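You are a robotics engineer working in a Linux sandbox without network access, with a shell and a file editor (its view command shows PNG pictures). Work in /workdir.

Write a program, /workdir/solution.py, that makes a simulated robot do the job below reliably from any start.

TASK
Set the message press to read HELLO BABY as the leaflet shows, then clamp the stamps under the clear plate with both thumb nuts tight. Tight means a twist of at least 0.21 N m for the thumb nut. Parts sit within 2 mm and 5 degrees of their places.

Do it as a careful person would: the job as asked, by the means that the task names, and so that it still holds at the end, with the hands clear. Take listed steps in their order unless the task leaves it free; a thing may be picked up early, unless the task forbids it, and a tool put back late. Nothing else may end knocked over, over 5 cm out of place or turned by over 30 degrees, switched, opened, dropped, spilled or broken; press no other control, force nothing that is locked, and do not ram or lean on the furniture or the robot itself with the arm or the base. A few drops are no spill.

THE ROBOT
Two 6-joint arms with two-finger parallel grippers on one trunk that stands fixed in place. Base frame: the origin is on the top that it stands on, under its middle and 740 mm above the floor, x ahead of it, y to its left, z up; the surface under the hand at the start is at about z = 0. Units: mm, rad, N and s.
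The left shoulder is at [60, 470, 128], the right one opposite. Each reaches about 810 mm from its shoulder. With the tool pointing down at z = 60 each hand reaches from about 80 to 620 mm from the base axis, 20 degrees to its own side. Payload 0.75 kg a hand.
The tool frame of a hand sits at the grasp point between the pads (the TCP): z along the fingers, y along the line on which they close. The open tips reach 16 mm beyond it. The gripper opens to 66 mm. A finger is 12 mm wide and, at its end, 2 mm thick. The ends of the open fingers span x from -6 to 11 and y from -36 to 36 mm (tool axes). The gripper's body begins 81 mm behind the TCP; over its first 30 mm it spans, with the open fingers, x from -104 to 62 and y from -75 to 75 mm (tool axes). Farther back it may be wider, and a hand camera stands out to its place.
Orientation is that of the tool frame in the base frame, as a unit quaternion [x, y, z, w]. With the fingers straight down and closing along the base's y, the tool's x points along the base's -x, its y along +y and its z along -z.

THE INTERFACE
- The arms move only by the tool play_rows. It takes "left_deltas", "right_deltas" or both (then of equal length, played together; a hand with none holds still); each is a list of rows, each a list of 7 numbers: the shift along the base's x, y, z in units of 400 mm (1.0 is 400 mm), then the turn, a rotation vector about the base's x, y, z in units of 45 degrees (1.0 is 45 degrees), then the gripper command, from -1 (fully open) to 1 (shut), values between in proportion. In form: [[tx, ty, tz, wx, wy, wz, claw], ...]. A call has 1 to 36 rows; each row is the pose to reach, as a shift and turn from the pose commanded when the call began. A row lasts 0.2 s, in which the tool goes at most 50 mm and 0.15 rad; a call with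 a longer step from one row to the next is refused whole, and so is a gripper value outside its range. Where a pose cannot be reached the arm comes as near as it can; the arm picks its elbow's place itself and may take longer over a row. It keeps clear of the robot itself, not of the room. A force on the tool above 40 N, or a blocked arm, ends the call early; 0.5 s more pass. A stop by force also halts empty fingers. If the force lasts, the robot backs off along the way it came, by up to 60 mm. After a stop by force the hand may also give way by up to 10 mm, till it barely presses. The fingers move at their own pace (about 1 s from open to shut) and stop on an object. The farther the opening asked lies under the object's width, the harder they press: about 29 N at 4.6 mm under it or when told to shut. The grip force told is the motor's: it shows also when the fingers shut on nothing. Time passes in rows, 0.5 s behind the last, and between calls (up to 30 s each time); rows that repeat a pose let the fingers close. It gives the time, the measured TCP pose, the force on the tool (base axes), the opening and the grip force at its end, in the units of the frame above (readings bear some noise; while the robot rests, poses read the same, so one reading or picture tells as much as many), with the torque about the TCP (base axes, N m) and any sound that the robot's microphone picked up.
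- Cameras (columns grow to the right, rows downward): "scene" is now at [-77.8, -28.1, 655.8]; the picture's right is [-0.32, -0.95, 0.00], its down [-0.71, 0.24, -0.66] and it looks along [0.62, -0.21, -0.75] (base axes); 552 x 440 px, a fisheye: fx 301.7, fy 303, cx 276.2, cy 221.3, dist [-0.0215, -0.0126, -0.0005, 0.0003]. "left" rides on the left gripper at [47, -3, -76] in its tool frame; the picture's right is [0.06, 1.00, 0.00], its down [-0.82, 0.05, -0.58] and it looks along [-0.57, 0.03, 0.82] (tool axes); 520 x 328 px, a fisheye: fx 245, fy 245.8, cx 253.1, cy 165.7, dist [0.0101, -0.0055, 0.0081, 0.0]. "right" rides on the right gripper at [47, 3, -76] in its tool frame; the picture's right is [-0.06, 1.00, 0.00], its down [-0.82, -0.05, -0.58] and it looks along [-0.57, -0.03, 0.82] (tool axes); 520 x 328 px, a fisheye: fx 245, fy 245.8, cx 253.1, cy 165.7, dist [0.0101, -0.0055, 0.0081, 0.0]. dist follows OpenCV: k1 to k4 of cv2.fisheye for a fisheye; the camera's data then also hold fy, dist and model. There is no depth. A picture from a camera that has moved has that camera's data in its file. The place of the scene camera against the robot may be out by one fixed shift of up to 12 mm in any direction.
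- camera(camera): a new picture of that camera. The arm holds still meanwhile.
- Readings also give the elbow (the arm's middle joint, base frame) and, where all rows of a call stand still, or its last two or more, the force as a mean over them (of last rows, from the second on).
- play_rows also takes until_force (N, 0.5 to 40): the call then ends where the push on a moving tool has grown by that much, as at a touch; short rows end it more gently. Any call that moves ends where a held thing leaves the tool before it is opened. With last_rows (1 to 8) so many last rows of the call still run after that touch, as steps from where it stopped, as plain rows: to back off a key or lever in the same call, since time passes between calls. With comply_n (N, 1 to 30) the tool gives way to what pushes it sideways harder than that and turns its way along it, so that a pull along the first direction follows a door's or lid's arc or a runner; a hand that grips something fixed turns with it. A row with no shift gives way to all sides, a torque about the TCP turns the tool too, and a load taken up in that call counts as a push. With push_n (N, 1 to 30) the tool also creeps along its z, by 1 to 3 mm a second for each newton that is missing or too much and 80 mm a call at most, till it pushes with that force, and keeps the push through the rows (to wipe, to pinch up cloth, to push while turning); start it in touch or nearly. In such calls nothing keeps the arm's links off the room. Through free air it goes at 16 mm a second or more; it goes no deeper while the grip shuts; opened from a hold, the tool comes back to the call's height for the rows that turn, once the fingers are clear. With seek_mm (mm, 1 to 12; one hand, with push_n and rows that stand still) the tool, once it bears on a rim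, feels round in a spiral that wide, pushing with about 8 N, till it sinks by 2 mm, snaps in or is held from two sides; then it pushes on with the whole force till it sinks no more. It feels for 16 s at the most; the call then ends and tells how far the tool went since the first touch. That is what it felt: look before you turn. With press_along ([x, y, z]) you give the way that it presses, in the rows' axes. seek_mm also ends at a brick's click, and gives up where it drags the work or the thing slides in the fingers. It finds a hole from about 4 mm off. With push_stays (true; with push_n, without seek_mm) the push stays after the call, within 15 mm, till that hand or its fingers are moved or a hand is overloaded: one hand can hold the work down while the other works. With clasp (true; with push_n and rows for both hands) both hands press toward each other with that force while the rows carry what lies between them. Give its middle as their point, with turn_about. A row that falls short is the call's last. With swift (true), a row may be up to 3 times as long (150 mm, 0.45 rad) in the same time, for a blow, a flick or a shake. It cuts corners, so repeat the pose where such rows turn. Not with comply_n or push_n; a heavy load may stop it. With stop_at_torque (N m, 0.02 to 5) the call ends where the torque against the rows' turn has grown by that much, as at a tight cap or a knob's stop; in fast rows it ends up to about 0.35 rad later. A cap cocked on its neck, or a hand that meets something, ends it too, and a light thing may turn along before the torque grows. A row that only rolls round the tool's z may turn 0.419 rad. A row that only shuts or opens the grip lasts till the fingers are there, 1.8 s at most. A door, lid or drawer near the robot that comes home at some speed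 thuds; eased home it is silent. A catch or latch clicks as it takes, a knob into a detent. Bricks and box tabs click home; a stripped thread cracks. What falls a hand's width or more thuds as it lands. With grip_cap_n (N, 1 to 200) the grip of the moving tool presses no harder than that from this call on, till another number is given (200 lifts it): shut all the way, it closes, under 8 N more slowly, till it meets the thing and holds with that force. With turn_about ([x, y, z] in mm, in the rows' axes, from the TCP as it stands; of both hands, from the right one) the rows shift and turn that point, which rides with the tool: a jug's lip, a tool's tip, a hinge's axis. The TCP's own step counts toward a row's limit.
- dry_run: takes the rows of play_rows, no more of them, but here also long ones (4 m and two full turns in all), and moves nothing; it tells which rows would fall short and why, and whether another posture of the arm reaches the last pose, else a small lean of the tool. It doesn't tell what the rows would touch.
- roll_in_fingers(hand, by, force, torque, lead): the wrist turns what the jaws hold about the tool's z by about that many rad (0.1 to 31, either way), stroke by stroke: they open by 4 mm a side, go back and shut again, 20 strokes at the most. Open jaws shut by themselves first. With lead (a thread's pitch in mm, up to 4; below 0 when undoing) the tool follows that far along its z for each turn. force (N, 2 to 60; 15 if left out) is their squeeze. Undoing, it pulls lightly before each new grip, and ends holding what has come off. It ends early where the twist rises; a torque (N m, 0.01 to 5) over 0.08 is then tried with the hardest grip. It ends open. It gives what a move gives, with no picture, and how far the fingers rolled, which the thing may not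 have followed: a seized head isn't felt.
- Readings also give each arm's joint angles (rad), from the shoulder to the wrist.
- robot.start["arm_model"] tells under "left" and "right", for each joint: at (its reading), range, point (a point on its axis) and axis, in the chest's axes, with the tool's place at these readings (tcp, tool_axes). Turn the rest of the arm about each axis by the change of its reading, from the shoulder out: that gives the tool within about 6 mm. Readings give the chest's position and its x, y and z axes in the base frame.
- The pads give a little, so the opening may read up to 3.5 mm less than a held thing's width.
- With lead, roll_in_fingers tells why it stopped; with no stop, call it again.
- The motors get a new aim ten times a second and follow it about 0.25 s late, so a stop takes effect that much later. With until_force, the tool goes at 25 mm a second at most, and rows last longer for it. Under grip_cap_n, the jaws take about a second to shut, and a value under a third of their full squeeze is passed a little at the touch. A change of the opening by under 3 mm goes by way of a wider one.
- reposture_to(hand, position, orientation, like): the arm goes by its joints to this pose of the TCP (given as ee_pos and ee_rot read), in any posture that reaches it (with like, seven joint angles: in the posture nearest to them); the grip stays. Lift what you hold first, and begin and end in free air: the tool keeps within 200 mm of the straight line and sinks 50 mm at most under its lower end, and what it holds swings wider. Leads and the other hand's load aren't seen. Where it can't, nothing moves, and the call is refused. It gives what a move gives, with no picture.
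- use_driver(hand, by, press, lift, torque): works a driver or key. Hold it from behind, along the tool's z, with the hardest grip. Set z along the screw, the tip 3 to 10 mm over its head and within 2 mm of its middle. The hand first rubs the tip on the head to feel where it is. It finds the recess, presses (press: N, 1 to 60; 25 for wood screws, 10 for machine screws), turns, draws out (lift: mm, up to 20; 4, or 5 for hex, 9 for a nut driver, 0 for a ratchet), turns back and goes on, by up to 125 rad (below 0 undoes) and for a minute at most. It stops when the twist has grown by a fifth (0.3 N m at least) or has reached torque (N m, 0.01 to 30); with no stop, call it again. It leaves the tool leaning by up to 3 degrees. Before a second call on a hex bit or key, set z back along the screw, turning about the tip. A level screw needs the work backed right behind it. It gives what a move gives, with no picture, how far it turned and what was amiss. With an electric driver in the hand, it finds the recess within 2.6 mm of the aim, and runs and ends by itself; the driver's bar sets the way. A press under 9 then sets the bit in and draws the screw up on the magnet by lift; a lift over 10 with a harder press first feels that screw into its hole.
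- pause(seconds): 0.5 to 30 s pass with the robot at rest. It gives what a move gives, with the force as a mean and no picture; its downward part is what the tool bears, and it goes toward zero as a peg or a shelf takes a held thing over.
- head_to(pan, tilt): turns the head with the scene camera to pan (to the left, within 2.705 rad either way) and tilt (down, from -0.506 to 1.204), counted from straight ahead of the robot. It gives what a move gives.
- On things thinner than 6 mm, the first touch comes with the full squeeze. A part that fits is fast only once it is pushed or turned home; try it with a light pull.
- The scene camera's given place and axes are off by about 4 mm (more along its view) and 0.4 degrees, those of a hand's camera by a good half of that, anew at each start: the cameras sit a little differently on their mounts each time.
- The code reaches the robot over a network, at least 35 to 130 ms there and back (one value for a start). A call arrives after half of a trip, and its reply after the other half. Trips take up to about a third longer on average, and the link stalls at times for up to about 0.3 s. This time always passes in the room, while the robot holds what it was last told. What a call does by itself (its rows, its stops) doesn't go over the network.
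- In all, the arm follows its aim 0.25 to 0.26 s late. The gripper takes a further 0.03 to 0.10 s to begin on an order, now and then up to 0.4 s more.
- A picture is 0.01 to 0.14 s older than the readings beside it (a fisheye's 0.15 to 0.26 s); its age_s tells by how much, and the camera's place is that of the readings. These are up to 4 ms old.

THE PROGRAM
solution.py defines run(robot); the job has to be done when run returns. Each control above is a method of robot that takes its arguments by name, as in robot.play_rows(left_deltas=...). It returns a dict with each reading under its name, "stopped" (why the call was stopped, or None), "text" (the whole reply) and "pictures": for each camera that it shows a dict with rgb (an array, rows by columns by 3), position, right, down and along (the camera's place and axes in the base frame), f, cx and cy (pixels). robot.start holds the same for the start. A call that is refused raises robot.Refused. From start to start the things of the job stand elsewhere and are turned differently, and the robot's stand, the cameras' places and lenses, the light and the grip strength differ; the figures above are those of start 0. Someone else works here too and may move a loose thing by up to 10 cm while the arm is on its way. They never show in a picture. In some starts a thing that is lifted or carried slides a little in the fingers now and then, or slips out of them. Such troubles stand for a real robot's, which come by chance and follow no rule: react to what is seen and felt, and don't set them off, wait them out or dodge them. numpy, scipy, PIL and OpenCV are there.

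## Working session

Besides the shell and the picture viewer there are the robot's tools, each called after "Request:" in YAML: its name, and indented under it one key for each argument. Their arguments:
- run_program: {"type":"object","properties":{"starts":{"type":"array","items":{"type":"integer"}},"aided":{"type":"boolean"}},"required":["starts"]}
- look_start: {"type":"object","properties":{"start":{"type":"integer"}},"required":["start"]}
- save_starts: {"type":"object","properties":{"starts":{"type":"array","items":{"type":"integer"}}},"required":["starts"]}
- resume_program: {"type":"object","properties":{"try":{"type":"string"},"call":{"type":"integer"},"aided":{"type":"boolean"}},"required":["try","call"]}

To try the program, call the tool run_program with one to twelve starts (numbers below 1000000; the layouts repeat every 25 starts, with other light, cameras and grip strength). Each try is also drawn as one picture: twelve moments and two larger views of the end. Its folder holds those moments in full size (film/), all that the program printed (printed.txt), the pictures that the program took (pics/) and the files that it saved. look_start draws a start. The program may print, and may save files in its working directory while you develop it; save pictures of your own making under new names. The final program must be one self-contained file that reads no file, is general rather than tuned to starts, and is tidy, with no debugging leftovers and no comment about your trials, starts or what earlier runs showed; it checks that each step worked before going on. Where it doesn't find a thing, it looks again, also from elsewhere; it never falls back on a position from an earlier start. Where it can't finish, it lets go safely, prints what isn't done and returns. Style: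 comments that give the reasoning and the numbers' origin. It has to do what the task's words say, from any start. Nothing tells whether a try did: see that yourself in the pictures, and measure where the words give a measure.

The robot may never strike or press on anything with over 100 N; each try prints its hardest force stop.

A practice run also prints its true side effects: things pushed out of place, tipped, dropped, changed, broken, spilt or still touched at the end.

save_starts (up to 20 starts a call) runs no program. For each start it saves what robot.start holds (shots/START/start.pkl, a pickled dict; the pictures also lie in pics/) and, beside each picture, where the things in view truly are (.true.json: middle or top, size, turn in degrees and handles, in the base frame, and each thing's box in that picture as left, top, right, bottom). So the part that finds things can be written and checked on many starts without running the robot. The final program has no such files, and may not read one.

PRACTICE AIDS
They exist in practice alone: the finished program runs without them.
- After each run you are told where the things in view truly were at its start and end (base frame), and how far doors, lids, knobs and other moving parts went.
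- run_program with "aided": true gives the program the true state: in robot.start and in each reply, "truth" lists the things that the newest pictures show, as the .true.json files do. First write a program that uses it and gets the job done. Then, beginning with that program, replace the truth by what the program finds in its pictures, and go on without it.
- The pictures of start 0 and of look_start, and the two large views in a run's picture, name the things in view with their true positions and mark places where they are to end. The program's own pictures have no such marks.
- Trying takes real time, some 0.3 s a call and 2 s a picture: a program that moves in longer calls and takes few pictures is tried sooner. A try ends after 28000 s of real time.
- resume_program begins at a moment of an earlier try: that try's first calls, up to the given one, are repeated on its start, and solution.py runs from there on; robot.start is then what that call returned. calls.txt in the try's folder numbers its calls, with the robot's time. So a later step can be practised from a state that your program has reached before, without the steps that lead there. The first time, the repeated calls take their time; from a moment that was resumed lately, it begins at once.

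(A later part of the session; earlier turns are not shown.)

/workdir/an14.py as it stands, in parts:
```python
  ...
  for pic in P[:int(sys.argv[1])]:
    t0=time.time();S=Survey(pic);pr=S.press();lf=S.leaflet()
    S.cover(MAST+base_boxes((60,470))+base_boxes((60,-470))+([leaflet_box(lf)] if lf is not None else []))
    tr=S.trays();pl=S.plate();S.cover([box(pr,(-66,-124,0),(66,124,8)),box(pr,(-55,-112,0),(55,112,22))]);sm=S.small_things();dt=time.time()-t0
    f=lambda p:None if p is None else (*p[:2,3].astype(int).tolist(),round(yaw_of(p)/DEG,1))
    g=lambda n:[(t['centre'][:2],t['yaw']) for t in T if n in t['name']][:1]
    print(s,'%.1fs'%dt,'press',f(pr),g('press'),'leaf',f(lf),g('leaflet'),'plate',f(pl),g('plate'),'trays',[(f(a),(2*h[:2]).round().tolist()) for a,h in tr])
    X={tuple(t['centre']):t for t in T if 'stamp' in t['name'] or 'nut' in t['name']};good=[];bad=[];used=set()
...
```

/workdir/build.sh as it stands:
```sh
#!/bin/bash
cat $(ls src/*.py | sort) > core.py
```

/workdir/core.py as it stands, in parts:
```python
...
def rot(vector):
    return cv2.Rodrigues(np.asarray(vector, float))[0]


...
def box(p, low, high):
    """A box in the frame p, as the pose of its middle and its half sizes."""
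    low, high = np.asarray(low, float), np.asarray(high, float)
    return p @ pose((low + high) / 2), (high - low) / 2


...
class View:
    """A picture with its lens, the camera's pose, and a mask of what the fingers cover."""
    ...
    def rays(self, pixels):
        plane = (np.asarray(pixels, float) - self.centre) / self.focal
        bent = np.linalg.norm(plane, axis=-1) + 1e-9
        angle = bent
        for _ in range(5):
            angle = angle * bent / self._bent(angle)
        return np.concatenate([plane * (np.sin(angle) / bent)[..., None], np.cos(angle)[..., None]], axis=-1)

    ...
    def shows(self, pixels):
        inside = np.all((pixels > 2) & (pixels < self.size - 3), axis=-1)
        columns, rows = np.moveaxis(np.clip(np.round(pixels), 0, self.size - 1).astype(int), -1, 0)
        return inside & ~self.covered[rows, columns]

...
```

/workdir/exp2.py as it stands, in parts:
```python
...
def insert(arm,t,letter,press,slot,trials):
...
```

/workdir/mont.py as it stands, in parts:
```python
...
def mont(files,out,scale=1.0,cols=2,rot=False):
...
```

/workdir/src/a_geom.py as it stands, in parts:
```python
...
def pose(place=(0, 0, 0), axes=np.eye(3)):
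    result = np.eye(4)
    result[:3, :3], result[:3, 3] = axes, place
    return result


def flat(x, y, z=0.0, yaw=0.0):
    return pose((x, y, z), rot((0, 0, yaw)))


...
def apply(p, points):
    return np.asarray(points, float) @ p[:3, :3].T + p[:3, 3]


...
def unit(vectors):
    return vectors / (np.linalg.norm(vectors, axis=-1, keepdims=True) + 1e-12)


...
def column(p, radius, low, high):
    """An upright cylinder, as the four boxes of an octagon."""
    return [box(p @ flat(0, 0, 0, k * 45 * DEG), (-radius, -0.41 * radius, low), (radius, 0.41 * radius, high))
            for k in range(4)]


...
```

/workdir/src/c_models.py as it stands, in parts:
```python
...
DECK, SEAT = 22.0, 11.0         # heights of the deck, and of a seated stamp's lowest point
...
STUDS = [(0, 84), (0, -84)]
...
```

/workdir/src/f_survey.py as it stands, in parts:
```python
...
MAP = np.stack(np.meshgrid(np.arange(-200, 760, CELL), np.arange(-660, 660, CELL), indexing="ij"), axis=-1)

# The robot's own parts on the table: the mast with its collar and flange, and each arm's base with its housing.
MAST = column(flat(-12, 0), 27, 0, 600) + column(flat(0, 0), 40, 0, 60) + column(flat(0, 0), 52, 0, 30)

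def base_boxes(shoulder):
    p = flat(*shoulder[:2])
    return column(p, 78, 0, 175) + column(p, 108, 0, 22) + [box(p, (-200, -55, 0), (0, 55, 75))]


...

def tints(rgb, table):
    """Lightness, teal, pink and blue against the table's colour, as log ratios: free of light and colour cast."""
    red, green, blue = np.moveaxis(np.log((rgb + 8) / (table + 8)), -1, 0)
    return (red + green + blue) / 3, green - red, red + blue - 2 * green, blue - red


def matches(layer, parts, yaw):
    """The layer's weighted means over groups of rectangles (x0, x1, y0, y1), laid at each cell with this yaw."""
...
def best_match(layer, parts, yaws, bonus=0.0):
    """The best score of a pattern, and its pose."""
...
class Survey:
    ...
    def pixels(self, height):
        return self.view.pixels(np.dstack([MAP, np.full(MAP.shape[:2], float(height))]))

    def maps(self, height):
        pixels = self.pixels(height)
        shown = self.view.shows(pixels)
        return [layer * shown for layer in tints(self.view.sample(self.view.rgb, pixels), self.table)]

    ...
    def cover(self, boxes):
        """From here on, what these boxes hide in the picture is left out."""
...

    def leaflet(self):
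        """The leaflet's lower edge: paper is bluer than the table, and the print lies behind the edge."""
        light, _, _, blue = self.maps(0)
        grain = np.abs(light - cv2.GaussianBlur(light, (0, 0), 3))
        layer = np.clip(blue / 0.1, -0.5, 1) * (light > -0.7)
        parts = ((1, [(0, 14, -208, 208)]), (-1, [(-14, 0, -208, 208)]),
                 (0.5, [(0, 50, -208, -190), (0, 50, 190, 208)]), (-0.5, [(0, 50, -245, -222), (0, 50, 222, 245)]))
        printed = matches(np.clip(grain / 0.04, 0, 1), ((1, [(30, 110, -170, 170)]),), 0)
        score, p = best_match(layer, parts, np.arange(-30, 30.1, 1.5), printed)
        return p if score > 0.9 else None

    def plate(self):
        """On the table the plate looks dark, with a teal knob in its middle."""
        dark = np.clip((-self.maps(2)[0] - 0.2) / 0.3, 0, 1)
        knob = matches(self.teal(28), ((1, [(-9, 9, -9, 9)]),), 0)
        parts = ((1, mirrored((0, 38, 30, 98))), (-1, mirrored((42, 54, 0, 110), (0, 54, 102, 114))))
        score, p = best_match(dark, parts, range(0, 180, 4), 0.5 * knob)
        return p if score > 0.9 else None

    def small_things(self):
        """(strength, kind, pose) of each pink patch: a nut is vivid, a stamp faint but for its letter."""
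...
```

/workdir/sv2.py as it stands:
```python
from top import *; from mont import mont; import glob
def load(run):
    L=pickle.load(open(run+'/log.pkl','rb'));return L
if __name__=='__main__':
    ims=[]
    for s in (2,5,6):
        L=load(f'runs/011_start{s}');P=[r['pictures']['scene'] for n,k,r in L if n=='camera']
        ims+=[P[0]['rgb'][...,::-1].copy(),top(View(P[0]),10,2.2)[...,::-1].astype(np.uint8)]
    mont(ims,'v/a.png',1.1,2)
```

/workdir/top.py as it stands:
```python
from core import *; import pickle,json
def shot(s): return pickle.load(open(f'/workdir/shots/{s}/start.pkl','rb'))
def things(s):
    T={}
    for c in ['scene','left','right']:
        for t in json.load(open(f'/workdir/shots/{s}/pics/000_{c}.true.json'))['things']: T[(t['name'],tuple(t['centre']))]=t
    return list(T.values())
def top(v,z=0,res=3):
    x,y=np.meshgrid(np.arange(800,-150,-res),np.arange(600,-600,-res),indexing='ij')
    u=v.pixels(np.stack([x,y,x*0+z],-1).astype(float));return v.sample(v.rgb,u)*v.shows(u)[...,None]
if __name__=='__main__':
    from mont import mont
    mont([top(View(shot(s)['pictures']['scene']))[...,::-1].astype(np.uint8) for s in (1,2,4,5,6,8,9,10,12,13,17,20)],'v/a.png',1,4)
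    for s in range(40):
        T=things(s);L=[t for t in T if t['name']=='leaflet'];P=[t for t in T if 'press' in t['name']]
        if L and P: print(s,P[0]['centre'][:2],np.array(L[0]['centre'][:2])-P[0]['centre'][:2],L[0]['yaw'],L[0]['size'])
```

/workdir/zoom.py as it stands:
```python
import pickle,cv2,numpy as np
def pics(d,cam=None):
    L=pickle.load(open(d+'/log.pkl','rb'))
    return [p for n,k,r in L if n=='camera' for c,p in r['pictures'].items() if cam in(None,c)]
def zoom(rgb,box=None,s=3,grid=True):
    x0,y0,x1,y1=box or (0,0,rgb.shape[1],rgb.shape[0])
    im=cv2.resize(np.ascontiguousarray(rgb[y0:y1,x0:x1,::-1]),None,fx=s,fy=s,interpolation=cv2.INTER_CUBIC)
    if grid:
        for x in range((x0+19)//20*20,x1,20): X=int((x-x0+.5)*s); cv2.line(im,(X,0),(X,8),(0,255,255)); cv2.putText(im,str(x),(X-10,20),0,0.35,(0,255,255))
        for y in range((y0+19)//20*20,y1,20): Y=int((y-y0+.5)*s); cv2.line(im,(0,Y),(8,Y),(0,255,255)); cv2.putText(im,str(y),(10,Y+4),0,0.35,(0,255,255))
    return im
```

View /workdir/v/a.png

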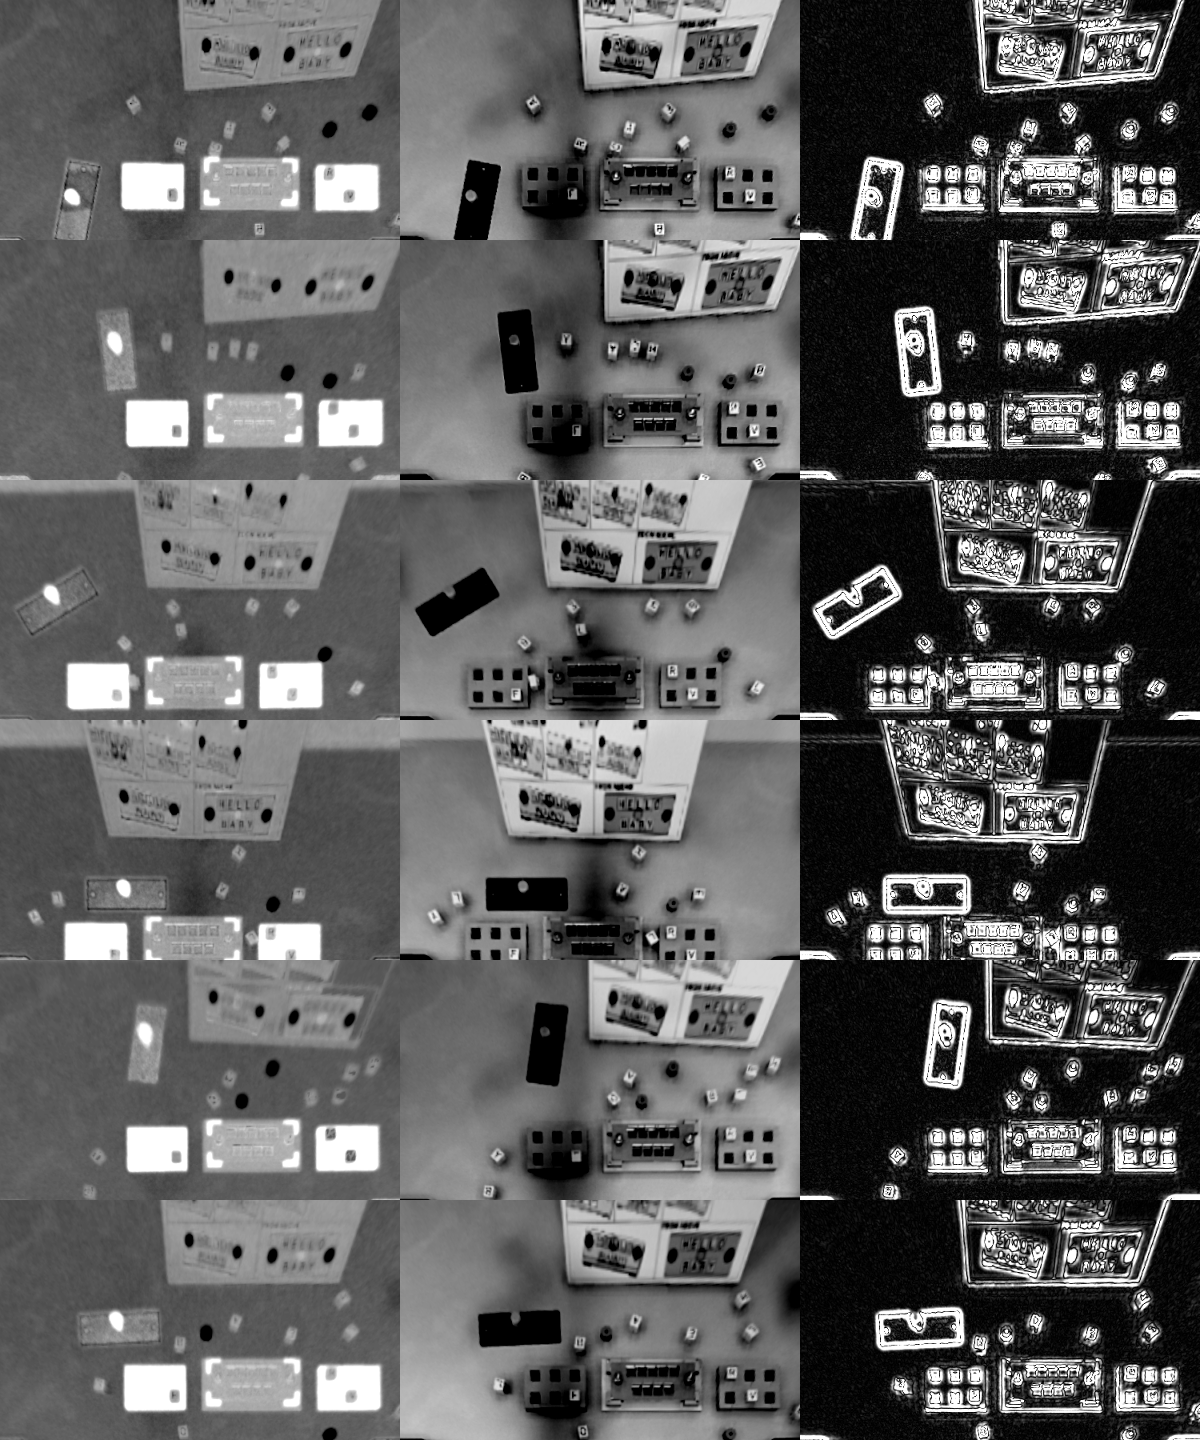

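```bash
cd /workdir && python - <<'E'
s=open('src/f_survey.py').read()
old=s[s.index('    def leaflet(self):'):s.index('    def plate(self):')]
new='''    def leaflet(self):
        """The leaflet's lower edge: a step to lighter and bluer paper, 420 mm long, with print behind it."""
        light, _, _, blue = self.maps(0)
        shown = ndimage.minimum_filter(self.view.shows(self.pixels(0)), 9)
        step = sum(np.clip((np.roll(layer, -3, axis=0) - np.roll(layer, 3, axis=0)) / 0.05, -1, 1) / 2
                   for layer in (light, blue))
        grain = np.clip(np.abs(light - cv2.GaussianBlur(light, (0, 0), 3)) / 0.04, 0, 1)
        printed = matches(grain * shown, ((1, [(30, 110, -170, 170)]), (-1, [(-40, -15, -170, 170)])), 0)
        parts = ((1, [(-4, 4, -210, 210)]), (-0.4, [(-4, 4, -294, -214), (-4, 4, 214, 294)]))
        score, p = best_match(step * shown, parts, np.arange(-30, 30.1, 1.5), 0.5 * printed)
        return p if score > 0.5 else None

'''
s=s.replace(old,new)
open('src/f_survey.py','w').write(s)
s=open('an14.py').read()
s=s.replace("lf=S.leaflet()\n","\n    S.cover(MAST+base_boxes((60,470))+base_boxes((60,-470))+[box(pr,(-66,-124,0),(66,124,8)),box(pr,(-55,-112,0),(55,112,22))]);lf=S.leaflet()\n")
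open('an14.py','w').write(s)
E
./build.sh; OMP_NUM_THREADS=1 python an14.py 1
```

```text
0 6.4s press (294, -124, 0.0) [([295.0, -130.0], -90.0)] leaf (-198, 340, 0.0) [] plate (254, 304, 80.0) [([250.0, 292.0], -10.0)] trays [((282, -360, 0.0), [112.0, 152.0])]
    8 min (0.109, 's', 4) (0.588, 'n', 6) max stamp (0.131, 's', 5) maxd 9 bad [(0.547, 'nut', (620, -358, 0.0)), (0.094, 'stamp', (586, -290, 0.0)), (0.084, 'stamp', (584, -254, 0.0)), (0.074, 'stamp', (638, -268, 0.0)), (0.058, 'stamp', (640, -314, 0.0))] 24 missed [('letter b stamp', (380.0, 38.0, 11.0)), ('letter o stamp', (370.0, -45.0, 12.0)), ('letter y stamp', (420.0, -79.0, 11.0)), ('letter a stamp', (478.0, 152.0, 11.0)), ('letter e stamp', (463.0, -173.0, 11.0)), ('letter f stamp', (258.0, 57.0, 15.0))]
1 6.9s press (304, -134, 0.0) [([295.0, -130.0], -90.0)] leaf (-198, 358, 0.0) [] plate (476, 208, 96.0) [([470.0, 205.0], 6.0)] trays [((293, -371, 90.0), [154.0, 110.0])]
    9 min (0.101, 's', 20) (0.589, 'n', 8) max stamp (0.14, 's', 20) maxd 21 bad [(0.556, 'nut', (626, -272, 0.0)), (0.549, 'nut', (636, -412, 0.0)), (0.095, 'stamp', (604, -344, 0.0)), (0.091, 'stamp', (-200, -66, 0.0)), (0.082, 'stamp', (656, -326, 0.0))] 27 missed [('letter o stamp', (464.0, -83.0, 11.0)), ('letter y stamp', (479.0, 82.0, 11.0)), ('letter a stamp', (457.0, -30.0, 11.0)), ('letter h stamp', (456.0, -125.0, 11.0)), ('letter f stamp', (258.0, 57.0, 15.0))]
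2 5.8s press (138, -30, 0.0) [] leaf (630, 472, 0.0) [([512.0, -85.0], -89.0)] plate (324, 250, 0.0) [([330.0, 245.0], 90.0)] trays [((128, -265, 90.0), [150.0, 104.0]), ((129, 207, 90.0), [150.0, 106.0])]
    8 min (0.087, 's', 7) (0.58, 'n', 7) max stamp (0.119, 's', 2) maxd 7 bad [(0.549, 'nut', (464, -266, 0.0)), (0.083, 'stamp', (440, -202, 0.0)), (0.068, 'stamp', (484, -222, 0.0)), (0.039, 'stamp', (-154, 34, 0.0)), (0.031, 'stamp', (758, -340, 0.0))] 10 missed [('letter b stamp', (253.0, 43.0, 11.0)), ('letter o stamp', (270.0, 110.0, 11.0)), ('letter y stamp', (327.0, 42.0, 11.0)), ('letter l stamp', (259.0, -58.0, 11.0)), ('letter b stamp', (294.0, -115.0, 11.0)), ('thumb nut', (323.0, -40.0, 8.0))]
3 5.7s press (246, 12, 0.0) [([245.0, 20.0], -90.0)] leaf (-198, 206, 0.0) [] plate (452, 354, 32.0) [([451.0, 362.0], 121.0)] trays [((238, -223, 90.0), [150.0, 108.0]), ((243, 248, 90.0), [148.0, 94.0])]
    9 min (0.069, 's', 8) (0.582, 'n', 8) max stamp (0.119, 's', 15) maxd 16 bad [(0.548, 'nut', (536, -262, 0.0)), (0.048, 'stamp', (512, -220, 0.0)), (0.029, 'stamp', (-200, 420, 0.0)), (0.028, 'stamp', (726, 296, 0.0)), (0.022, 'stamp', (-140, -70, 0.0))] 8 missed [('letter o stamp', (86.0, 134.0, 11.0)), ('letter l stamp', (365.0, 52.0, 11.0)), ('letter a stamp', (61.0, 302.0, 11.0)), ('letter e stamp', (420.0, 71.0, 11.0)), ('letter h stamp', (424.0, -121.0, 11.0))]
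4 6.0s press (300, -136, 0.0) [([295.0, -130.0], -90.0)] leaf (-198, -132, 0.0) [] plate None [([405.0, 119.0], -85.0)] trays [((291, -373, 0.0), [110.0, 154.0])]
    7 min (0.048, 's', 23) (0.545, 'n', 14) max stamp (0.112, 's', 8) maxd 23 bad [(0.555, 'nut', (600, -354, 0.0)), (0.095, 'stamp', (576, -286, 0.0)), (0.084, 'stamp', (634, -268, 0.0)), (0.083, 'stamp', (580, -250, 0.0)), (0.077, 'stamp', (758, -310, 0.0))] 15 missed [('letter b stamp', (423.0, -48.0, 11.0)), ('letter y stamp', (75.0, 70.0, 11.0)), ('letter a stamp', (483.0, 33.0, 11.0)), ('letter e stamp', (283.0, 10.0, 11.0)), ('letter h stamp', (128.0, -204.0, 11.0)), ('thumb nut', (497.0, -86.0, 8.0)), ('letter f stamp', (258.0, 57.0, 15.0))]
5 5.8s press (198, 16, 0.0) [([195.0, 20.0], -90.0)] leaf (-198, 90, 0.0) [([547.0, 15.0], -91.0)] plate (320, 184, 0.0) [([316.0, 184.0], -90.0)] trays [((186, -219, 0.0), [106.0, 148.0]), ((220, 252, 88.7), [151.0, 47.0])]
    8 min (0.049, 's', 13) (0.587, 'n', 5) max stamp (0.107, 's', 12) maxd 13 bad [(0.055, 'stamp', (-200, -376, 0.0)), (0.055, 'stamp', (-200, -554, 0.0)), (0.055, 'stamp', (-200, -306, 0.0)), (0.054, 'stamp', (-200, -232, 0.0)), (0.053, 'stamp', (-200, -350, 0.0))] 28 missed [('letter b stamp', (1.0, 284.0, 11.0)), ('letter o stamp', (119.0, 344.0, 11.0)), ('letter a stamp', (316.0, -51.0, 11.0)), ('letter h stamp', (405.0, -90.0, 11.0)), ('thumb nut', (79.0, -16.0, 8.0)), ('letter f stamp', (158.0, 207.0, 15.0))]
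6 5.9s press (288, -130, 0.0) [([295.0, -130.0], -90.0)] leaf (-198, 326, 0.0) [] plate None [([556.0, 132.0], 172.0)] trays [((280, -361, 1.4), [109.0, 153.0])]Traceback (most recent call last):
  File "/workdir/an14.py", line 23, in <module>
    print('   ',len(good),'min',min(good),min(x for x in good if x[1]=='n'),'max stamp',max(x for x in good if x[1]=='s'),'maxd',max(x[2] for x in good),'bad',bad[:5],len(bad),'missed',[(X[c]['name'],c) for c in X if c not in used])
                                          ~~~^^^^^^^^^^^^^^^^^^^^^^^^^^^^^^
ValueError: min() iterable argument is empty
```

```bash
cd /workdir && python - <<'E'
s=open('src/f_survey.py').read()
old=s[s.index('    def leaflet(self):'):s.index('    def plate(self):')]
new='''    def leaflet(self):
        """The leaflet's lower edge: a step to lighter and bluer paper, 420 mm long, with print behind it."""
        light, _, _, blue = self.maps(0)
        # Dark places, as the parked hands, are no paper.
        usable = ndimage.minimum_filter(self.view.shows(self.pixels(0)) & (light > -0.8), 7, mode="constant")
        step = sum(np.clip((np.roll(layer, -3, axis=0) - np.roll(layer, 3, axis=0)) / 0.05, -1, 1) / 2
                   for layer in (light, blue))
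        grain = np.clip(np.abs(light - cv2.GaussianBlur(light, (0, 0), 3)) / 0.04 - 0.3, 0, 1)
        printed = matches(grain * usable, ((1, [(30, 110, -170, 170)]), (-1, [(-40, -15, -170, 170)])), 0)
        parts = ((1, [(-4, 4, -210, 210)]), (-0.5, [(-4, 4, -294, -214), (-4, 4, 214, 294)]))
        score, p = best_match(step * usable, parts, np.arange(-30, 30.1, 1.5), np.minimum(printed, 0.4))
        self.dbg=score,best_match(step * usable, parts, np.arange(-30, 30.1, 1.5), np.minimum(printed, 0.4)-9*(np.abs(MAP[...,0]-p[0,3])<25))
        return p if score > 0.5 else None

'''
s=s.replace(old,new)
open('src/f_survey.py','w').write(s)
s=open('an14.py').read()
s=s.replace("'leaf',f(lf),","'leaf',f(lf),round(S.dbg[0],2),round(S.dbg[1][0],2),f(S.dbg[1][1]),")
open('an14.py','w').write(s)
E
./build.sh; OMP_NUM_THREADS=1 python an14.py 1
```

```text
0 8.7s press (294, -124, 0.0) [([295.0, -130.0], -90.0)] leaf (566, -366, 4.5) 0.67 0.58 (238, -312, 0.0) [] plate (250, 304, 80.0) [([250.0, 292.0], -10.0)] trays [((282, -360, 0.0), [112.0, 152.0])]
    8 min (0.109, 's', 4) (0.588, 'n', 6) max stamp (0.131, 's', 5) maxd 9 bad [(0.032, 'stamp', (-94, -24, 0.0)), (0.03, 'stamp', (328, 612, 0.0)), (0.028, 'stamp', (-116, -26, 0.0)), (0.028, 'stamp', (464, 600, 0.0)), (0.024, 'stamp', (-98, 58, 0.0))] 11 missed [('letter b stamp', (380.0, 38.0, 11.0)), ('letter o stamp', (370.0, -45.0, 12.0)), ('letter y stamp', (420.0, -79.0, 11.0)), ('letter a stamp', (478.0, 152.0, 11.0)), ('letter e stamp', (463.0, -173.0, 11.0)), ('letter f stamp', (258.0, 57.0, 15.0))]
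1 9.0s press (304, -134, 0.0) [([295.0, -130.0], -90.0)] leaf (580, -366, 6.0) 0.82 0.59 (250, -316, 0.0) [] plate (476, 208, 96.0) [([470.0, 205.0], 6.0)] trays [((293, -371, 90.0), [154.0, 110.0])]
    9 min (0.101, 's', 20) (0.589, 'n', 8) max stamp (0.142, 's', 9) maxd 21 bad [(0.091, 'stamp', (-200, -66, 0.0)), (0.077, 'stamp', (-66, -36, 0.0)), (0.076, 'stamp', (-142, -54, 0.0)), (0.071, 'stamp', (-106, -46, 0.0)), (0.055, 'stamp', (-200, 56, 0.0))] 20 missed [('letter o stamp', (464.0, -83.0, 11.0)), ('letter y stamp', (479.0, 82.0, 11.0)), ('letter a stamp', (457.0, -30.0, 11.0)), ('letter h stamp', (456.0, -125.0, 11.0)), ('letter f stamp', (258.0, 57.0, 15.0))]
2 8.3s press (138, -30, 0.0) [] leaf (630, 462, 0.0) 0.89 0.63 (76, 140, -3.0) [([512.0, -85.0], -89.0)] plate (324, 250, 0.0) [([330.0, 245.0], 90.0)] trays [((128, -265, 90.0), [150.0, 104.0]), ((129, 207, 90.0), [150.0, 106.0])]
    8 min (0.087, 's', 7) (0.58, 'n', 7) max stamp (0.119, 's', 2) maxd 7 bad [(0.549, 'nut', (464, -266, 0.0)), (0.083, 'stamp', (440, -202, 0.0)), (0.068, 'stamp', (484, -222, 0.0)), (0.039, 'stamp', (-154, 34, 0.0)), (0.031, 'stamp', (758, -340, 0.0))] 10 missed [('letter b stamp', (253.0, 43.0, 11.0)), ('letter o stamp', (270.0, 110.0, 11.0)), ('letter y stamp', (327.0, 42.0, 11.0)), ('letter l stamp', (259.0, -58.0, 11.0)), ('letter b stamp', (294.0, -115.0, 11.0)), ('thumb nut', (323.0, -40.0, 8.0))]
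3 8.3s press (246, 12, 0.0) [([245.0, 20.0], -90.0)] leaf (730, 496, 0.0) 0.68 0.67 (192, -122, 1.5) [] plate (452, 354, 32.0) [([451.0, 362.0], 121.0)] trays [((236, 248, 90.0), [148.0, 108.0]), ((238, -223, 90.0), [150.0, 108.0])]
    11 min (0.069, 's', 8) (0.582, 'n', 8) max stamp (0.119, 's', 15) maxd 16 bad [(0.548, 'nut', (536, -262, 0.0)), (0.048, 'stamp', (512, -220, 0.0)), (0.022, 'stamp', (-140, -70, 0.0)), (0.022, 'stamp', (-144, 34, 0.0)), (0.022, 'stamp', (758, -416, 0.0))] 6 missed [('letter l stamp', (365.0, 52.0, 11.0)), ('letter e stamp', (420.0, 71.0, 11.0)), ('letter h stamp', (424.0, -121.0, 11.0))]
4 7.8s press (300, -136, 0.0) [([295.0, -130.0], -90.0)] leaf (550, -436, 0.0) 0.62 0.61 (248, -336, -1.5) [] plate None [([405.0, 119.0], -85.0)] trays [((291, -373, 0.0), [110.0, 154.0])]
    9 min (0.048, 's', 23) (0.586, 'n', 10) max stamp (0.112, 's', 8) maxd 23 bad [(0.029, 'stamp', (318, 642, 0.0)), (0.028, 'stamp', (236, 590, 0.0)), (0.027, 'stamp', (306, 576, 0.0)), (0.026, 'stamp', (264, 576, 0.0)), (0.025, 'stamp', (314, 604, 0.0))] 9 missed [('letter b stamp', (423.0, -48.0, 11.0)), ('letter a stamp', (483.0, 33.0, 11.0)), ('letter e stamp', (283.0, 10.0, 11.0)), ('thumb nut', (497.0, -86.0, 8.0)), ('letter f stamp', (258.0, 57.0, 15.0))]
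5 9.4s press (198, 16, 0.0) [([195.0, 20.0], -90.0)] leaf (136, -140, 3.0) 0.67 0.58 (698, -448, -4.5) [([547.0, 15.0], -91.0)] plate (320, 184, 0.0) [([316.0, 184.0], -90.0)] trays [((190, 253, 90.0), [150.0, 108.0])]Traceback (most recent call last):
  File "/workdir/an14.py", line 23, in <module>
    print('   ',len(good),'min',min(good),min(x for x in good if x[1]=='n'),'max stamp',max(x for x in good if x[1]=='s'),'maxd',max(x[2] for x in good),'bad',bad[:5],len(bad),'missed',[(X[c]['name'],c) for c in X if c not in used])
                                          ~~~^^^^^^^^^^^^^^^^^^^^^^^^^^^^^^
ValueError: min() iterable argument is empty
```

```bash
cd /workdir && python - <<'E'
s=open('src/f_survey.py').read()
s=s.replace("MAST = column(flat(-12, 0), 27, 0, 600) + column(flat(0, 0), 40, 0, 60) + column(flat(0, 0), 52, 0, 30)",
"MAST = (column(pose((0, 0, 60), rot((0, -0.2, 0))), 27, 0, 450) + column(flat(0, 0), 40, 0, 60)\n        + column(flat(0, 0), 52, 0, 30))")
open('src/f_survey.py','w').write(s)
E
./build.sh; OMP_NUM_THREADS=1 python an14.py 1
```

```text
0 8.9s press (294, -124, 0.0) [([295.0, -130.0], -90.0)] leaf (550, -174, 4.5) 1.45 0.73 (524, 6, 10.5) [] plate (250, 304, 80.0) [([250.0, 292.0], -10.0)] trays [((282, -360, 0.0), [112.0, 152.0]), ((286, 115, 90.0), [150.0, 112.0])]
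    14 min (0.106, 's', 12) (0.588, 'n', 6) max stamp (0.139, 's', 11) maxd 14 bad [(0.038, 'stamp', (-200, -42, 0.0)), (0.03, 'stamp', (328, 612, 0.0)), (0.028, 'stamp', (464, 600, 0.0)), (0.028, 'stamp', (758, -600, 0.0)), (0.023, 'stamp', (400, 624, 0.0))] 9 missed []
1 8.1s press (304, -134, 0.0) [([295.0, -130.0], -90.0)] leaf (568, -230, 4.5) 1.4 0.67 (594, -452, 9.0) [] plate (478, 204, 96.0) [([470.0, 205.0], 6.0)] trays [((293, -371, 90.0), [154.0, 110.0]), ((292, 103, 0.0), [108.0, 148.0])]
    14 min (0.101, 's', 20) (0.589, 'n', 8) max stamp (0.142, 's', 9) maxd 21 bad [(0.091, 'stamp', (-200, -66, 0.0)), (0.059, 'stamp', (-200, 54, 0.0)), (0.03, 'stamp', (254, 572, 0.0)), (0.029, 'stamp', (320, 634, 0.0)), (0.029, 'stamp', (320, 584, 0.0))] 15 missed []
2 8.6s press (138, -30, 0.0) [] leaf (416, -86, 0.0) 1.46 0.79 (628, 394, 1.5) [([512.0, -85.0], -89.0)] plate (324, 248, 0.0) [([330.0, 245.0], 90.0)] trays [((128, -265, 90.0), [150.0, 104.0]), ((129, 207, 90.0), [150.0, 106.0])]
    14 min (0.088, 's', 7) (0.526, 'n', 8) max stamp (0.14, 's', 1) maxd 8 bad [(0.041, 'stamp', (-192, 40, 0.0)), (0.025, 'stamp', (560, 658, 0.0)), (0.025, 'stamp', (626, 158, 0.0)), (0.024, 'stamp', (-200, -68, 0.0)), (0.023, 'stamp', (622, -372, 0.0))] 6 missed []
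3 8.2s press (246, 12, 0.0) [([245.0, 20.0], -90.0)] leaf (488, -84, 0.0) 1.46 0.7 (430, -110, 21.0) [] plate (452, 354, 32.0) [([451.0, 362.0], 121.0)] trays [((236, 248, 90.0), [148.0, 108.0]), ((238, -223, 90.0), [150.0, 108.0])]
    14 min (0.069, 's', 8) (0.582, 'n', 8) max stamp (0.117, 's', 14) maxd 16 bad [(0.032, 'stamp', (-200, 44, 0.0)), (0.022, 'stamp', (758, -416, 0.0)), (0.021, 'stamp', (758, -528, 0.0))] 3 missed []
4 9.4s press (300, -136, 0.0) [([295.0, -130.0], -90.0)] leaf (556, -174, -3.0) 1.37 0.69 (242, 42, -4.5) [] plate (410, 116, 4.0) [([405.0, 119.0], -85.0)] trays [((289, 101, 90.0), [150.0, 110.0]), ((291, -373, 0.0), [110.0, 154.0])]
    14 min (0.048, 's', 23) (0.562, 'n', 4) max stamp (0.117, 's', 13) maxd 23 bad [(0.029, 'stamp', (318, 642, 0.0)), (0.028, 'stamp', (236, 590, 0.0)), (0.027, 'stamp', (306, 576, 0.0)), (0.026, 'stamp', (264, 576, 0.0)), (0.025, 'stamp', (314, 604, 0.0))] 10 missed []
5 9.1s press (198, 16, 0.0) [([195.0, 20.0], -90.0)] leaf (462, 12, -1.5) 1.45 0.75 (436, -48, -25.5) [([547.0, 15.0], -91.0)] plate (322, 182, 0.0) [([316.0, 184.0], -90.0)] trays [((186, -219, 0.0), [106.0, 148.0]), ((190, 253, 90.0), [150.0, 108.0])]
    14 min (0.08, 's', 10) (0.457, 'n', 11) max stamp (0.129, 's', 9) maxd 13 bad [(0.055, 'stamp', (-200, -376, 0.0)), (0.055, 'stamp', (-200, -554, 0.0)), (0.055, 'stamp', (-200, -306, 0.0)), (0.054, 'stamp', (-200, -232, 0.0)), (0.053, 'stamp', (-200, -350, 0.0))] 32 missed []
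6 9.3s press (288, -130, 0.0) [([295.0, -130.0], -90.0)] leaf (548, -184, -3.0) 1.3 0.71 (522, -140, -21.0) [] plate (546, 130, 84.0) [([556.0, 132.0], 172.0)] trays [((280, -361, 1.4), [109.0, 153.0]), ((278, 103, 90.0), [146.0, 108.0])]
    14 min (0.044, 's', 6) (0.585, 'n', 7) max stamp (0.116, 's', 3) maxd 13 bad [(0.046, 'stamp', (310, 658, 0.0)), (0.044, 'stamp', (758, 496, 0.0)), (0.042, 'stamp', (758, 380, 0.0)), (0.042, 'stamp', (758, 432, 0.0)), (0.042, 'stamp', (758, 408, 0.0))] 20 missed []
7 7.9s press (292, -128, 0.0) [([295.0, -130.0], -90.0)] leaf (548, -136, 0.0) 1.46 0.67 (518, -266, -18.0) [] plate (436, 198, 4.0) [([438.0, 194.0], -87.0)] trays [((281, 109, 90.0), [150.0, 110.0]), ((282, -365, 90.0), [154.0, 108.0])]
    14 min (0.083, 's', 8) (0.586, 'n', 3) max stamp (0.124, 's', 7) maxd 8 bad [(0.082, 'stamp', (-192, 44, 0.0)), (0.035, 'stamp', (-46, 658, 0.0)), (0.035, 'stamp', (-52, 620, 0.0)), (0.024, 'stamp', (472, 610, 0.0))] 4 missed []
8 8.5s press (254, -74, 0.0) [([245.0, -80.0], -90.0)] leaf (494, -140, -6.0) 1.43 0.78 (468, -286, -15.0) [([568.0, -149.0], -96.0)] plate (410, 198, 0.0) [([396.0, 185.0], -90.0)] trays [((243, -317, 90.0), [154.0, 110.0]), ((243, 168, 90.0), [152.0, 110.0])]
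    14 min (0.103, 's', 13) (0.591, 'n', 9) max stamp (0.149, 's', 22) maxd 22 bad [(0.059, 'stamp', (366, 658, 0.0)), (0.058, 'stamp', (340, 658, 0.0)), (0.057, 'stamp', (758, 580, 0.0)), (0.057, 'stamp', (758, 104, 0.0)), (0.055, 'stamp', (758, 366, 0.0))] 36 missed []
```

View /workdir/v/a.png

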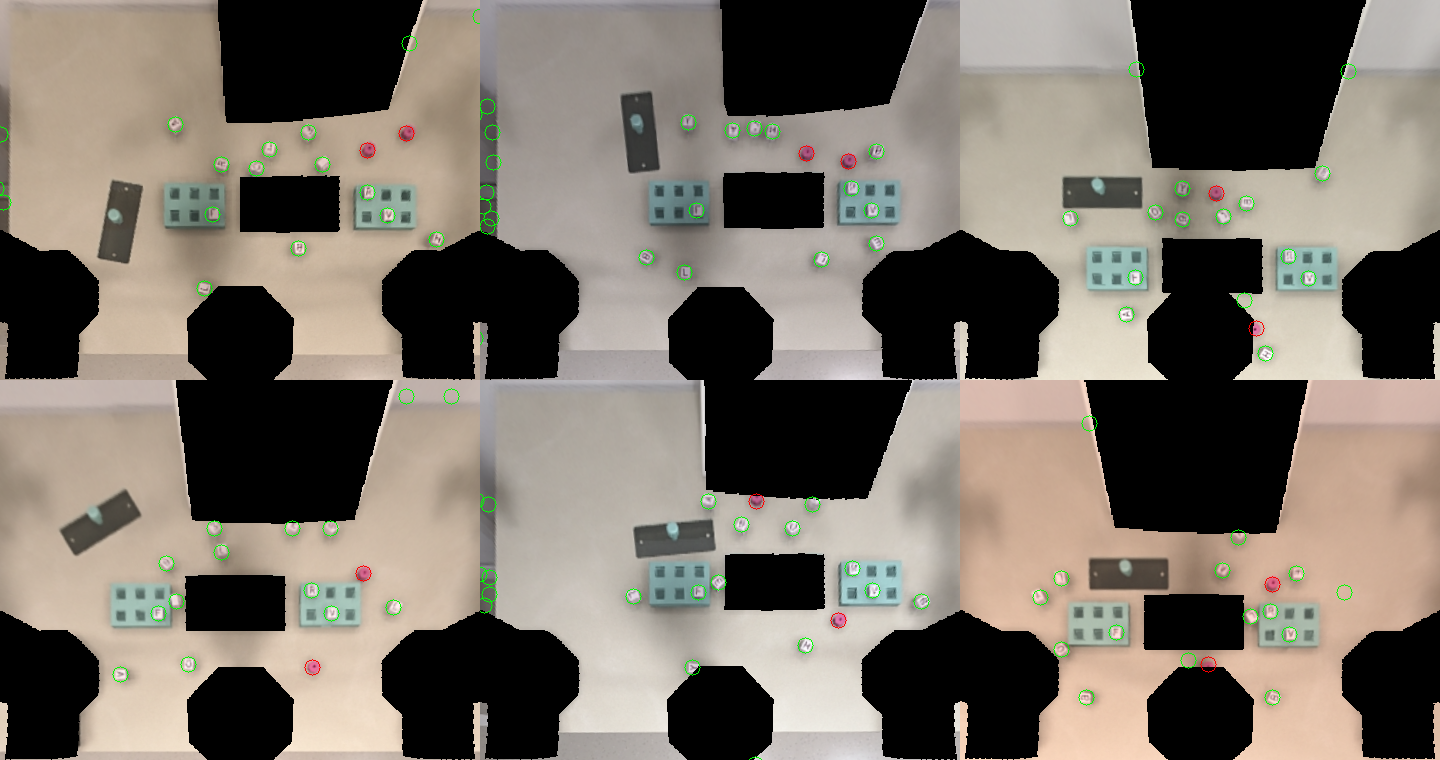

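```bash
cd /workdir && cat > an16.py <<'E'
from sv2 import *
for s in (2,6,7):
    L=load(f'runs/011_start{s}');P=[r['pictures']['scene'] for n,k,r in L if n=='camera'];v=View(P[0]);out=[]
    for row in range(300,440,18):
        d=v.grey[row,200:350]<.5*np.median(v.grey[row,150:400]);c=np.where(d)[0]+200
        a,b=v.rays(np.array([[c[0]-.5,row],[c[-1]+.5,row]]));h=np.arccos(a@b)/2
        out.append(apply(v.pose,unit(a+b)*22/np.sin(h)).round().tolist())
    print(v.pose[:3,3],out)
E
python an16.py; python - <<'E'
import sys; sys.path.insert(0,'/workdir')
from zoom import pics; from mont import mont
P=pics('/workdir/runs/010_start7')
mont([p['rgb'][...,::-1].copy() for p in P[:3]],'/workdir/v/a.png',1,3)
E
```

```text
[-9.930e+01 -1.000e-01  6.298e+02] [[-59.0, 0.0, 270.0], [-77.0, -3.0, 196.0], [-103.0, -4.0, 273.0], [-120.0, -4.0, 334.0], [-133.0, -5.0, 372.0], [-144.0, -5.0, 402.0], [-152.0, -5.0, 427.0], [-159.0, -5.0, 447.0]]
[-9.930e+01  1.000e-01  6.299e+02] [[-53.0, -0.0, 213.0], [-78.0, -2.0, 209.0], [-103.0, -1.0, 291.0], [-120.0, -2.0, 340.0], [-132.0, -1.0, 382.0], [-142.0, -2.0, 410.0], [-150.0, -1.0, 436.0], [-157.0, -2.0, 454.0]]
[-9.920e+01 -1.000e-01  6.299e+02] [[-59.0, 0.0, 270.0], [-78.0, 0.0, 222.0], [-102.0, -0.0, 291.0], [-119.0, -1.0, 340.0], [-132.0, -1.0, 377.0], [-142.0, -1.0, 410.0], [-150.0, -1.0, 433.0], [-157.0, -1.0, 452.0]]
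```

View /workdir/v/a.png

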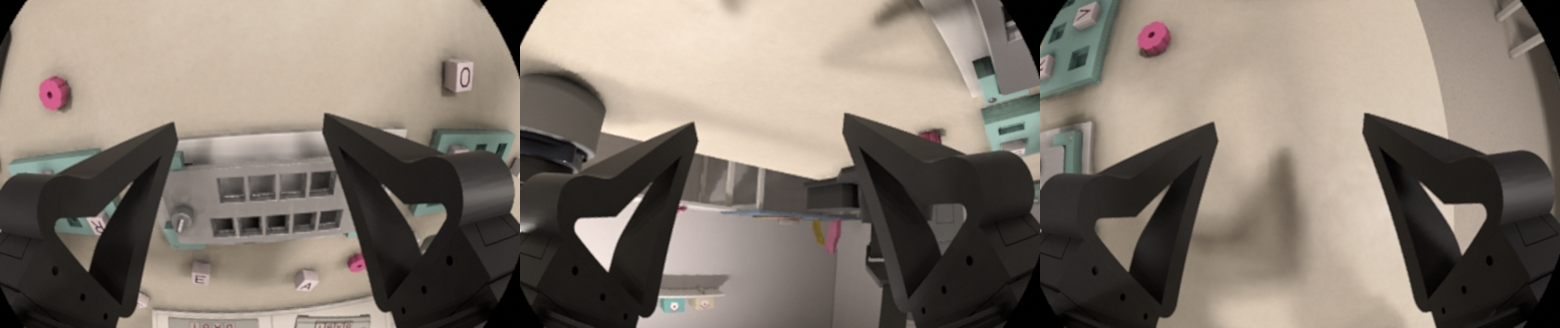

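```bash
cd /workdir && python - <<'E'
s=open('src/f_survey.py').read()
a=s.index("# The robot's own parts on the table");b=s.index("def tints(")
s=s[:a]+s[b:]
s=s.replace("""        self.dbg=score,best_match(step * usable, parts, np.arange(-30, 30.1, 1.5), np.minimum(printed, 0.4)-9*(np.abs(MAP[...,0]-p[0,3])<25))
        return p if score > 0.5 else None""","        return p if score > 0.95 else None")
open('src/f_survey.py','w').write(s)
s=open('src/c_models.py').read()
s+='''

def press_boxes(p):
    """The base plate, the deck in its brackets, and the two studs on their posts."""
    posts = [box(p @ flat(*at), (-r, -r, 0), (r, r, top)) for at in STUDS for r, top in ((9, 33), (3, 49))]
    return [box(p, (-64, -122, 0), (64, 122, 8)), box(p, (-55, -112, 0), (55, 112, 20)),
            box(p, (-44, -100, 0), (44, 100, DECK))] + posts


def leaflet_box(p, depth, margin=0):
    """The leaflet is 420 mm wide and leans back by 193 mm over 265 mm; p lies on its lower edge."""
    return box(p @ pose(axes=rot((0, math.atan2(193, 265), 0))), (0, -210 - margin, 0), (depth, 210 + margin, 328))


# The robot's own parts: the mast leans back from its collar and flange; an arm's base has a housing behind it.
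FLANGE = column(flat(0, 0), 40, 0, 60) + column(flat(0, 0), 52, 0, 30)
MAST = FLANGE + column(pose((0, 0, 70), rot((0, -0.3, 0))), 29, -20, 450)


def base_boxes(shoulder):
    p = flat(*shoulder[:2])
    return column(p, 78, 0, 175) + column(p, 105, 0, 20) + [box(p, (-200, -55, 0), (0, 55, 75))]
'''
open('src/c_models.py','w').write(s)
s=open('an14.py').read()
s=s.replace("S.cover(MAST+base_boxes((60,470))+base_boxes((60,-470))+[box(pr,(-66,-124,0),(66,124,8)),box(pr,(-55,-112,0),(55,112,22))])","S.cover(FLANGE+press_boxes(pr))")
s=s.replace("S.cover(MAST+base_boxes((60,470))+base_boxes((60,-470))+([leaflet_box(lf)] if lf is not None else []))","S.cover([leaflet_box(lf,1,12)])")
s=s.replace(";S.cover([box(pr,(-66,-124,0),(66,124,8)),box(pr,(-55,-112,0),(55,112,22))])","").replace("round(S.dbg[0],2),round(S.dbg[1][0],2),f(S.dbg[1][1]),","")
s=s.replace("sm=S.small_things()","sm=[x for x in S.small_things() if abs(x[2][1,3])<545 and -130<x[2][0,3]<660]")
s=s.replace("    print(s,'%.1fs'","    if 0:print(s,'%.1fs'")
open('an14.py','w').write(s)
E
./build.sh; OMP_NUM_THREADS=1 python an14.py 1
```

```text
    14 min (0.106, 's', 12) (0.588, 'n', 6) max stamp (0.139, 's', 11) maxd 14 bad [(0.032, 'stamp', (-94, -24, 0.0)), (0.028, 'stamp', (-116, -26, 0.0)), (0.026, 'stamp', (-6, -534, 0.0)), (0.025, 'stamp', (-108, 516, 0.0)), (0.024, 'stamp', (-98, 58, 0.0))] 9 missed []
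    14 min (0.101, 's', 20) (0.589, 'n', 8) max stamp (0.142, 's', 9) maxd 21 bad [(0.077, 'stamp', (-66, -36, 0.0)), (0.071, 'stamp', (-106, -46, 0.0)), (0.04, 'stamp', (-92, 36, 0.0)), (0.025, 'stamp', (-36, 476, 0.0)), (0.025, 'stamp', (-38, -534, 0.0))] 11 missed []
    14 min (0.087, 's', 7) (0.58, 'n', 7) max stamp (0.14, 's', 1) maxd 7 bad [(0.035, 'stamp', (622, -380, 0.0)), (0.024, 'stamp', (-64, -526, 0.0)), (0.022, 'stamp', (-62, 500, 0.0)), (0.022, 'stamp', (-94, 476, 0.0)), (0.022, 'stamp', (632, 174, 0.0))] 7 missed []
    14 min (0.069, 's', 8) (0.582, 'n', 8) max stamp (0.119, 's', 15) maxd 16 bad [(0.028, 'stamp', (-92, 522, 0.0)), (0.022, 'stamp', (-22, 492, 0.0)), (0.021, 'stamp', (-106, 460, 0.0))] 3 missed []
    14 min (0.048, 's', 23) (0.586, 'n', 10) max stamp (0.124, 's', 6) maxd 23 bad [(0.025, 'stamp', (-128, -504, 0.0)), (0.022, 'stamp', (-92, -66, 0.0))] 2 missed []
    14 min (0.08, 's', 10) (0.584, 'n', 5) max stamp (0.129, 's', 9) maxd 13 bad [(0.043, 'stamp', (-100, -540, 0.0)), (0.041, 'stamp', (-108, -512, 0.0)), (0.04, 'stamp', (-106, -484, 0.0)), (0.039, 'stamp', (-80, -522, 0.0)), (0.034, 'stamp', (-100, 532, 0.0))] 11 missed []
    14 min (0.044, 's', 6) (0.585, 'n', 7) max stamp (0.116, 's', 3) maxd 13 bad [(0.023, 'stamp', (-118, -316, 0.0)), (0.022, 'stamp', (6, -382, 0.0)), (0.021, 'stamp', (-38, -478, 0.0)), (0.021, 'stamp', (-40, -514, 0.0))] 4 missed []
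    14 min (0.083, 's', 8) (0.586, 'n', 3) max stamp (0.124, 's', 7) maxd 8 bad [(0.071, 'stamp', (-88, 28, 0.0)), (0.037, 'stamp', (32, 512, 0.0)), (0.029, 'stamp', (4, 400, 0.0)), (0.022, 'stamp', (-38, 524, 0.0))] 4 missed []
    14 min (0.103, 's', 13) (0.591, 'n', 9) max stamp (0.149, 's', 22) maxd 22 bad [(0.047, 'stamp', (-52, 36, 0.0)), (0.046, 'stamp', (-116, -530, 0.0)), (0.039, 'stamp', (-118, -498, 0.0)), (0.023, 'stamp', (-26, 514, 0.0))] 4 missed []
```

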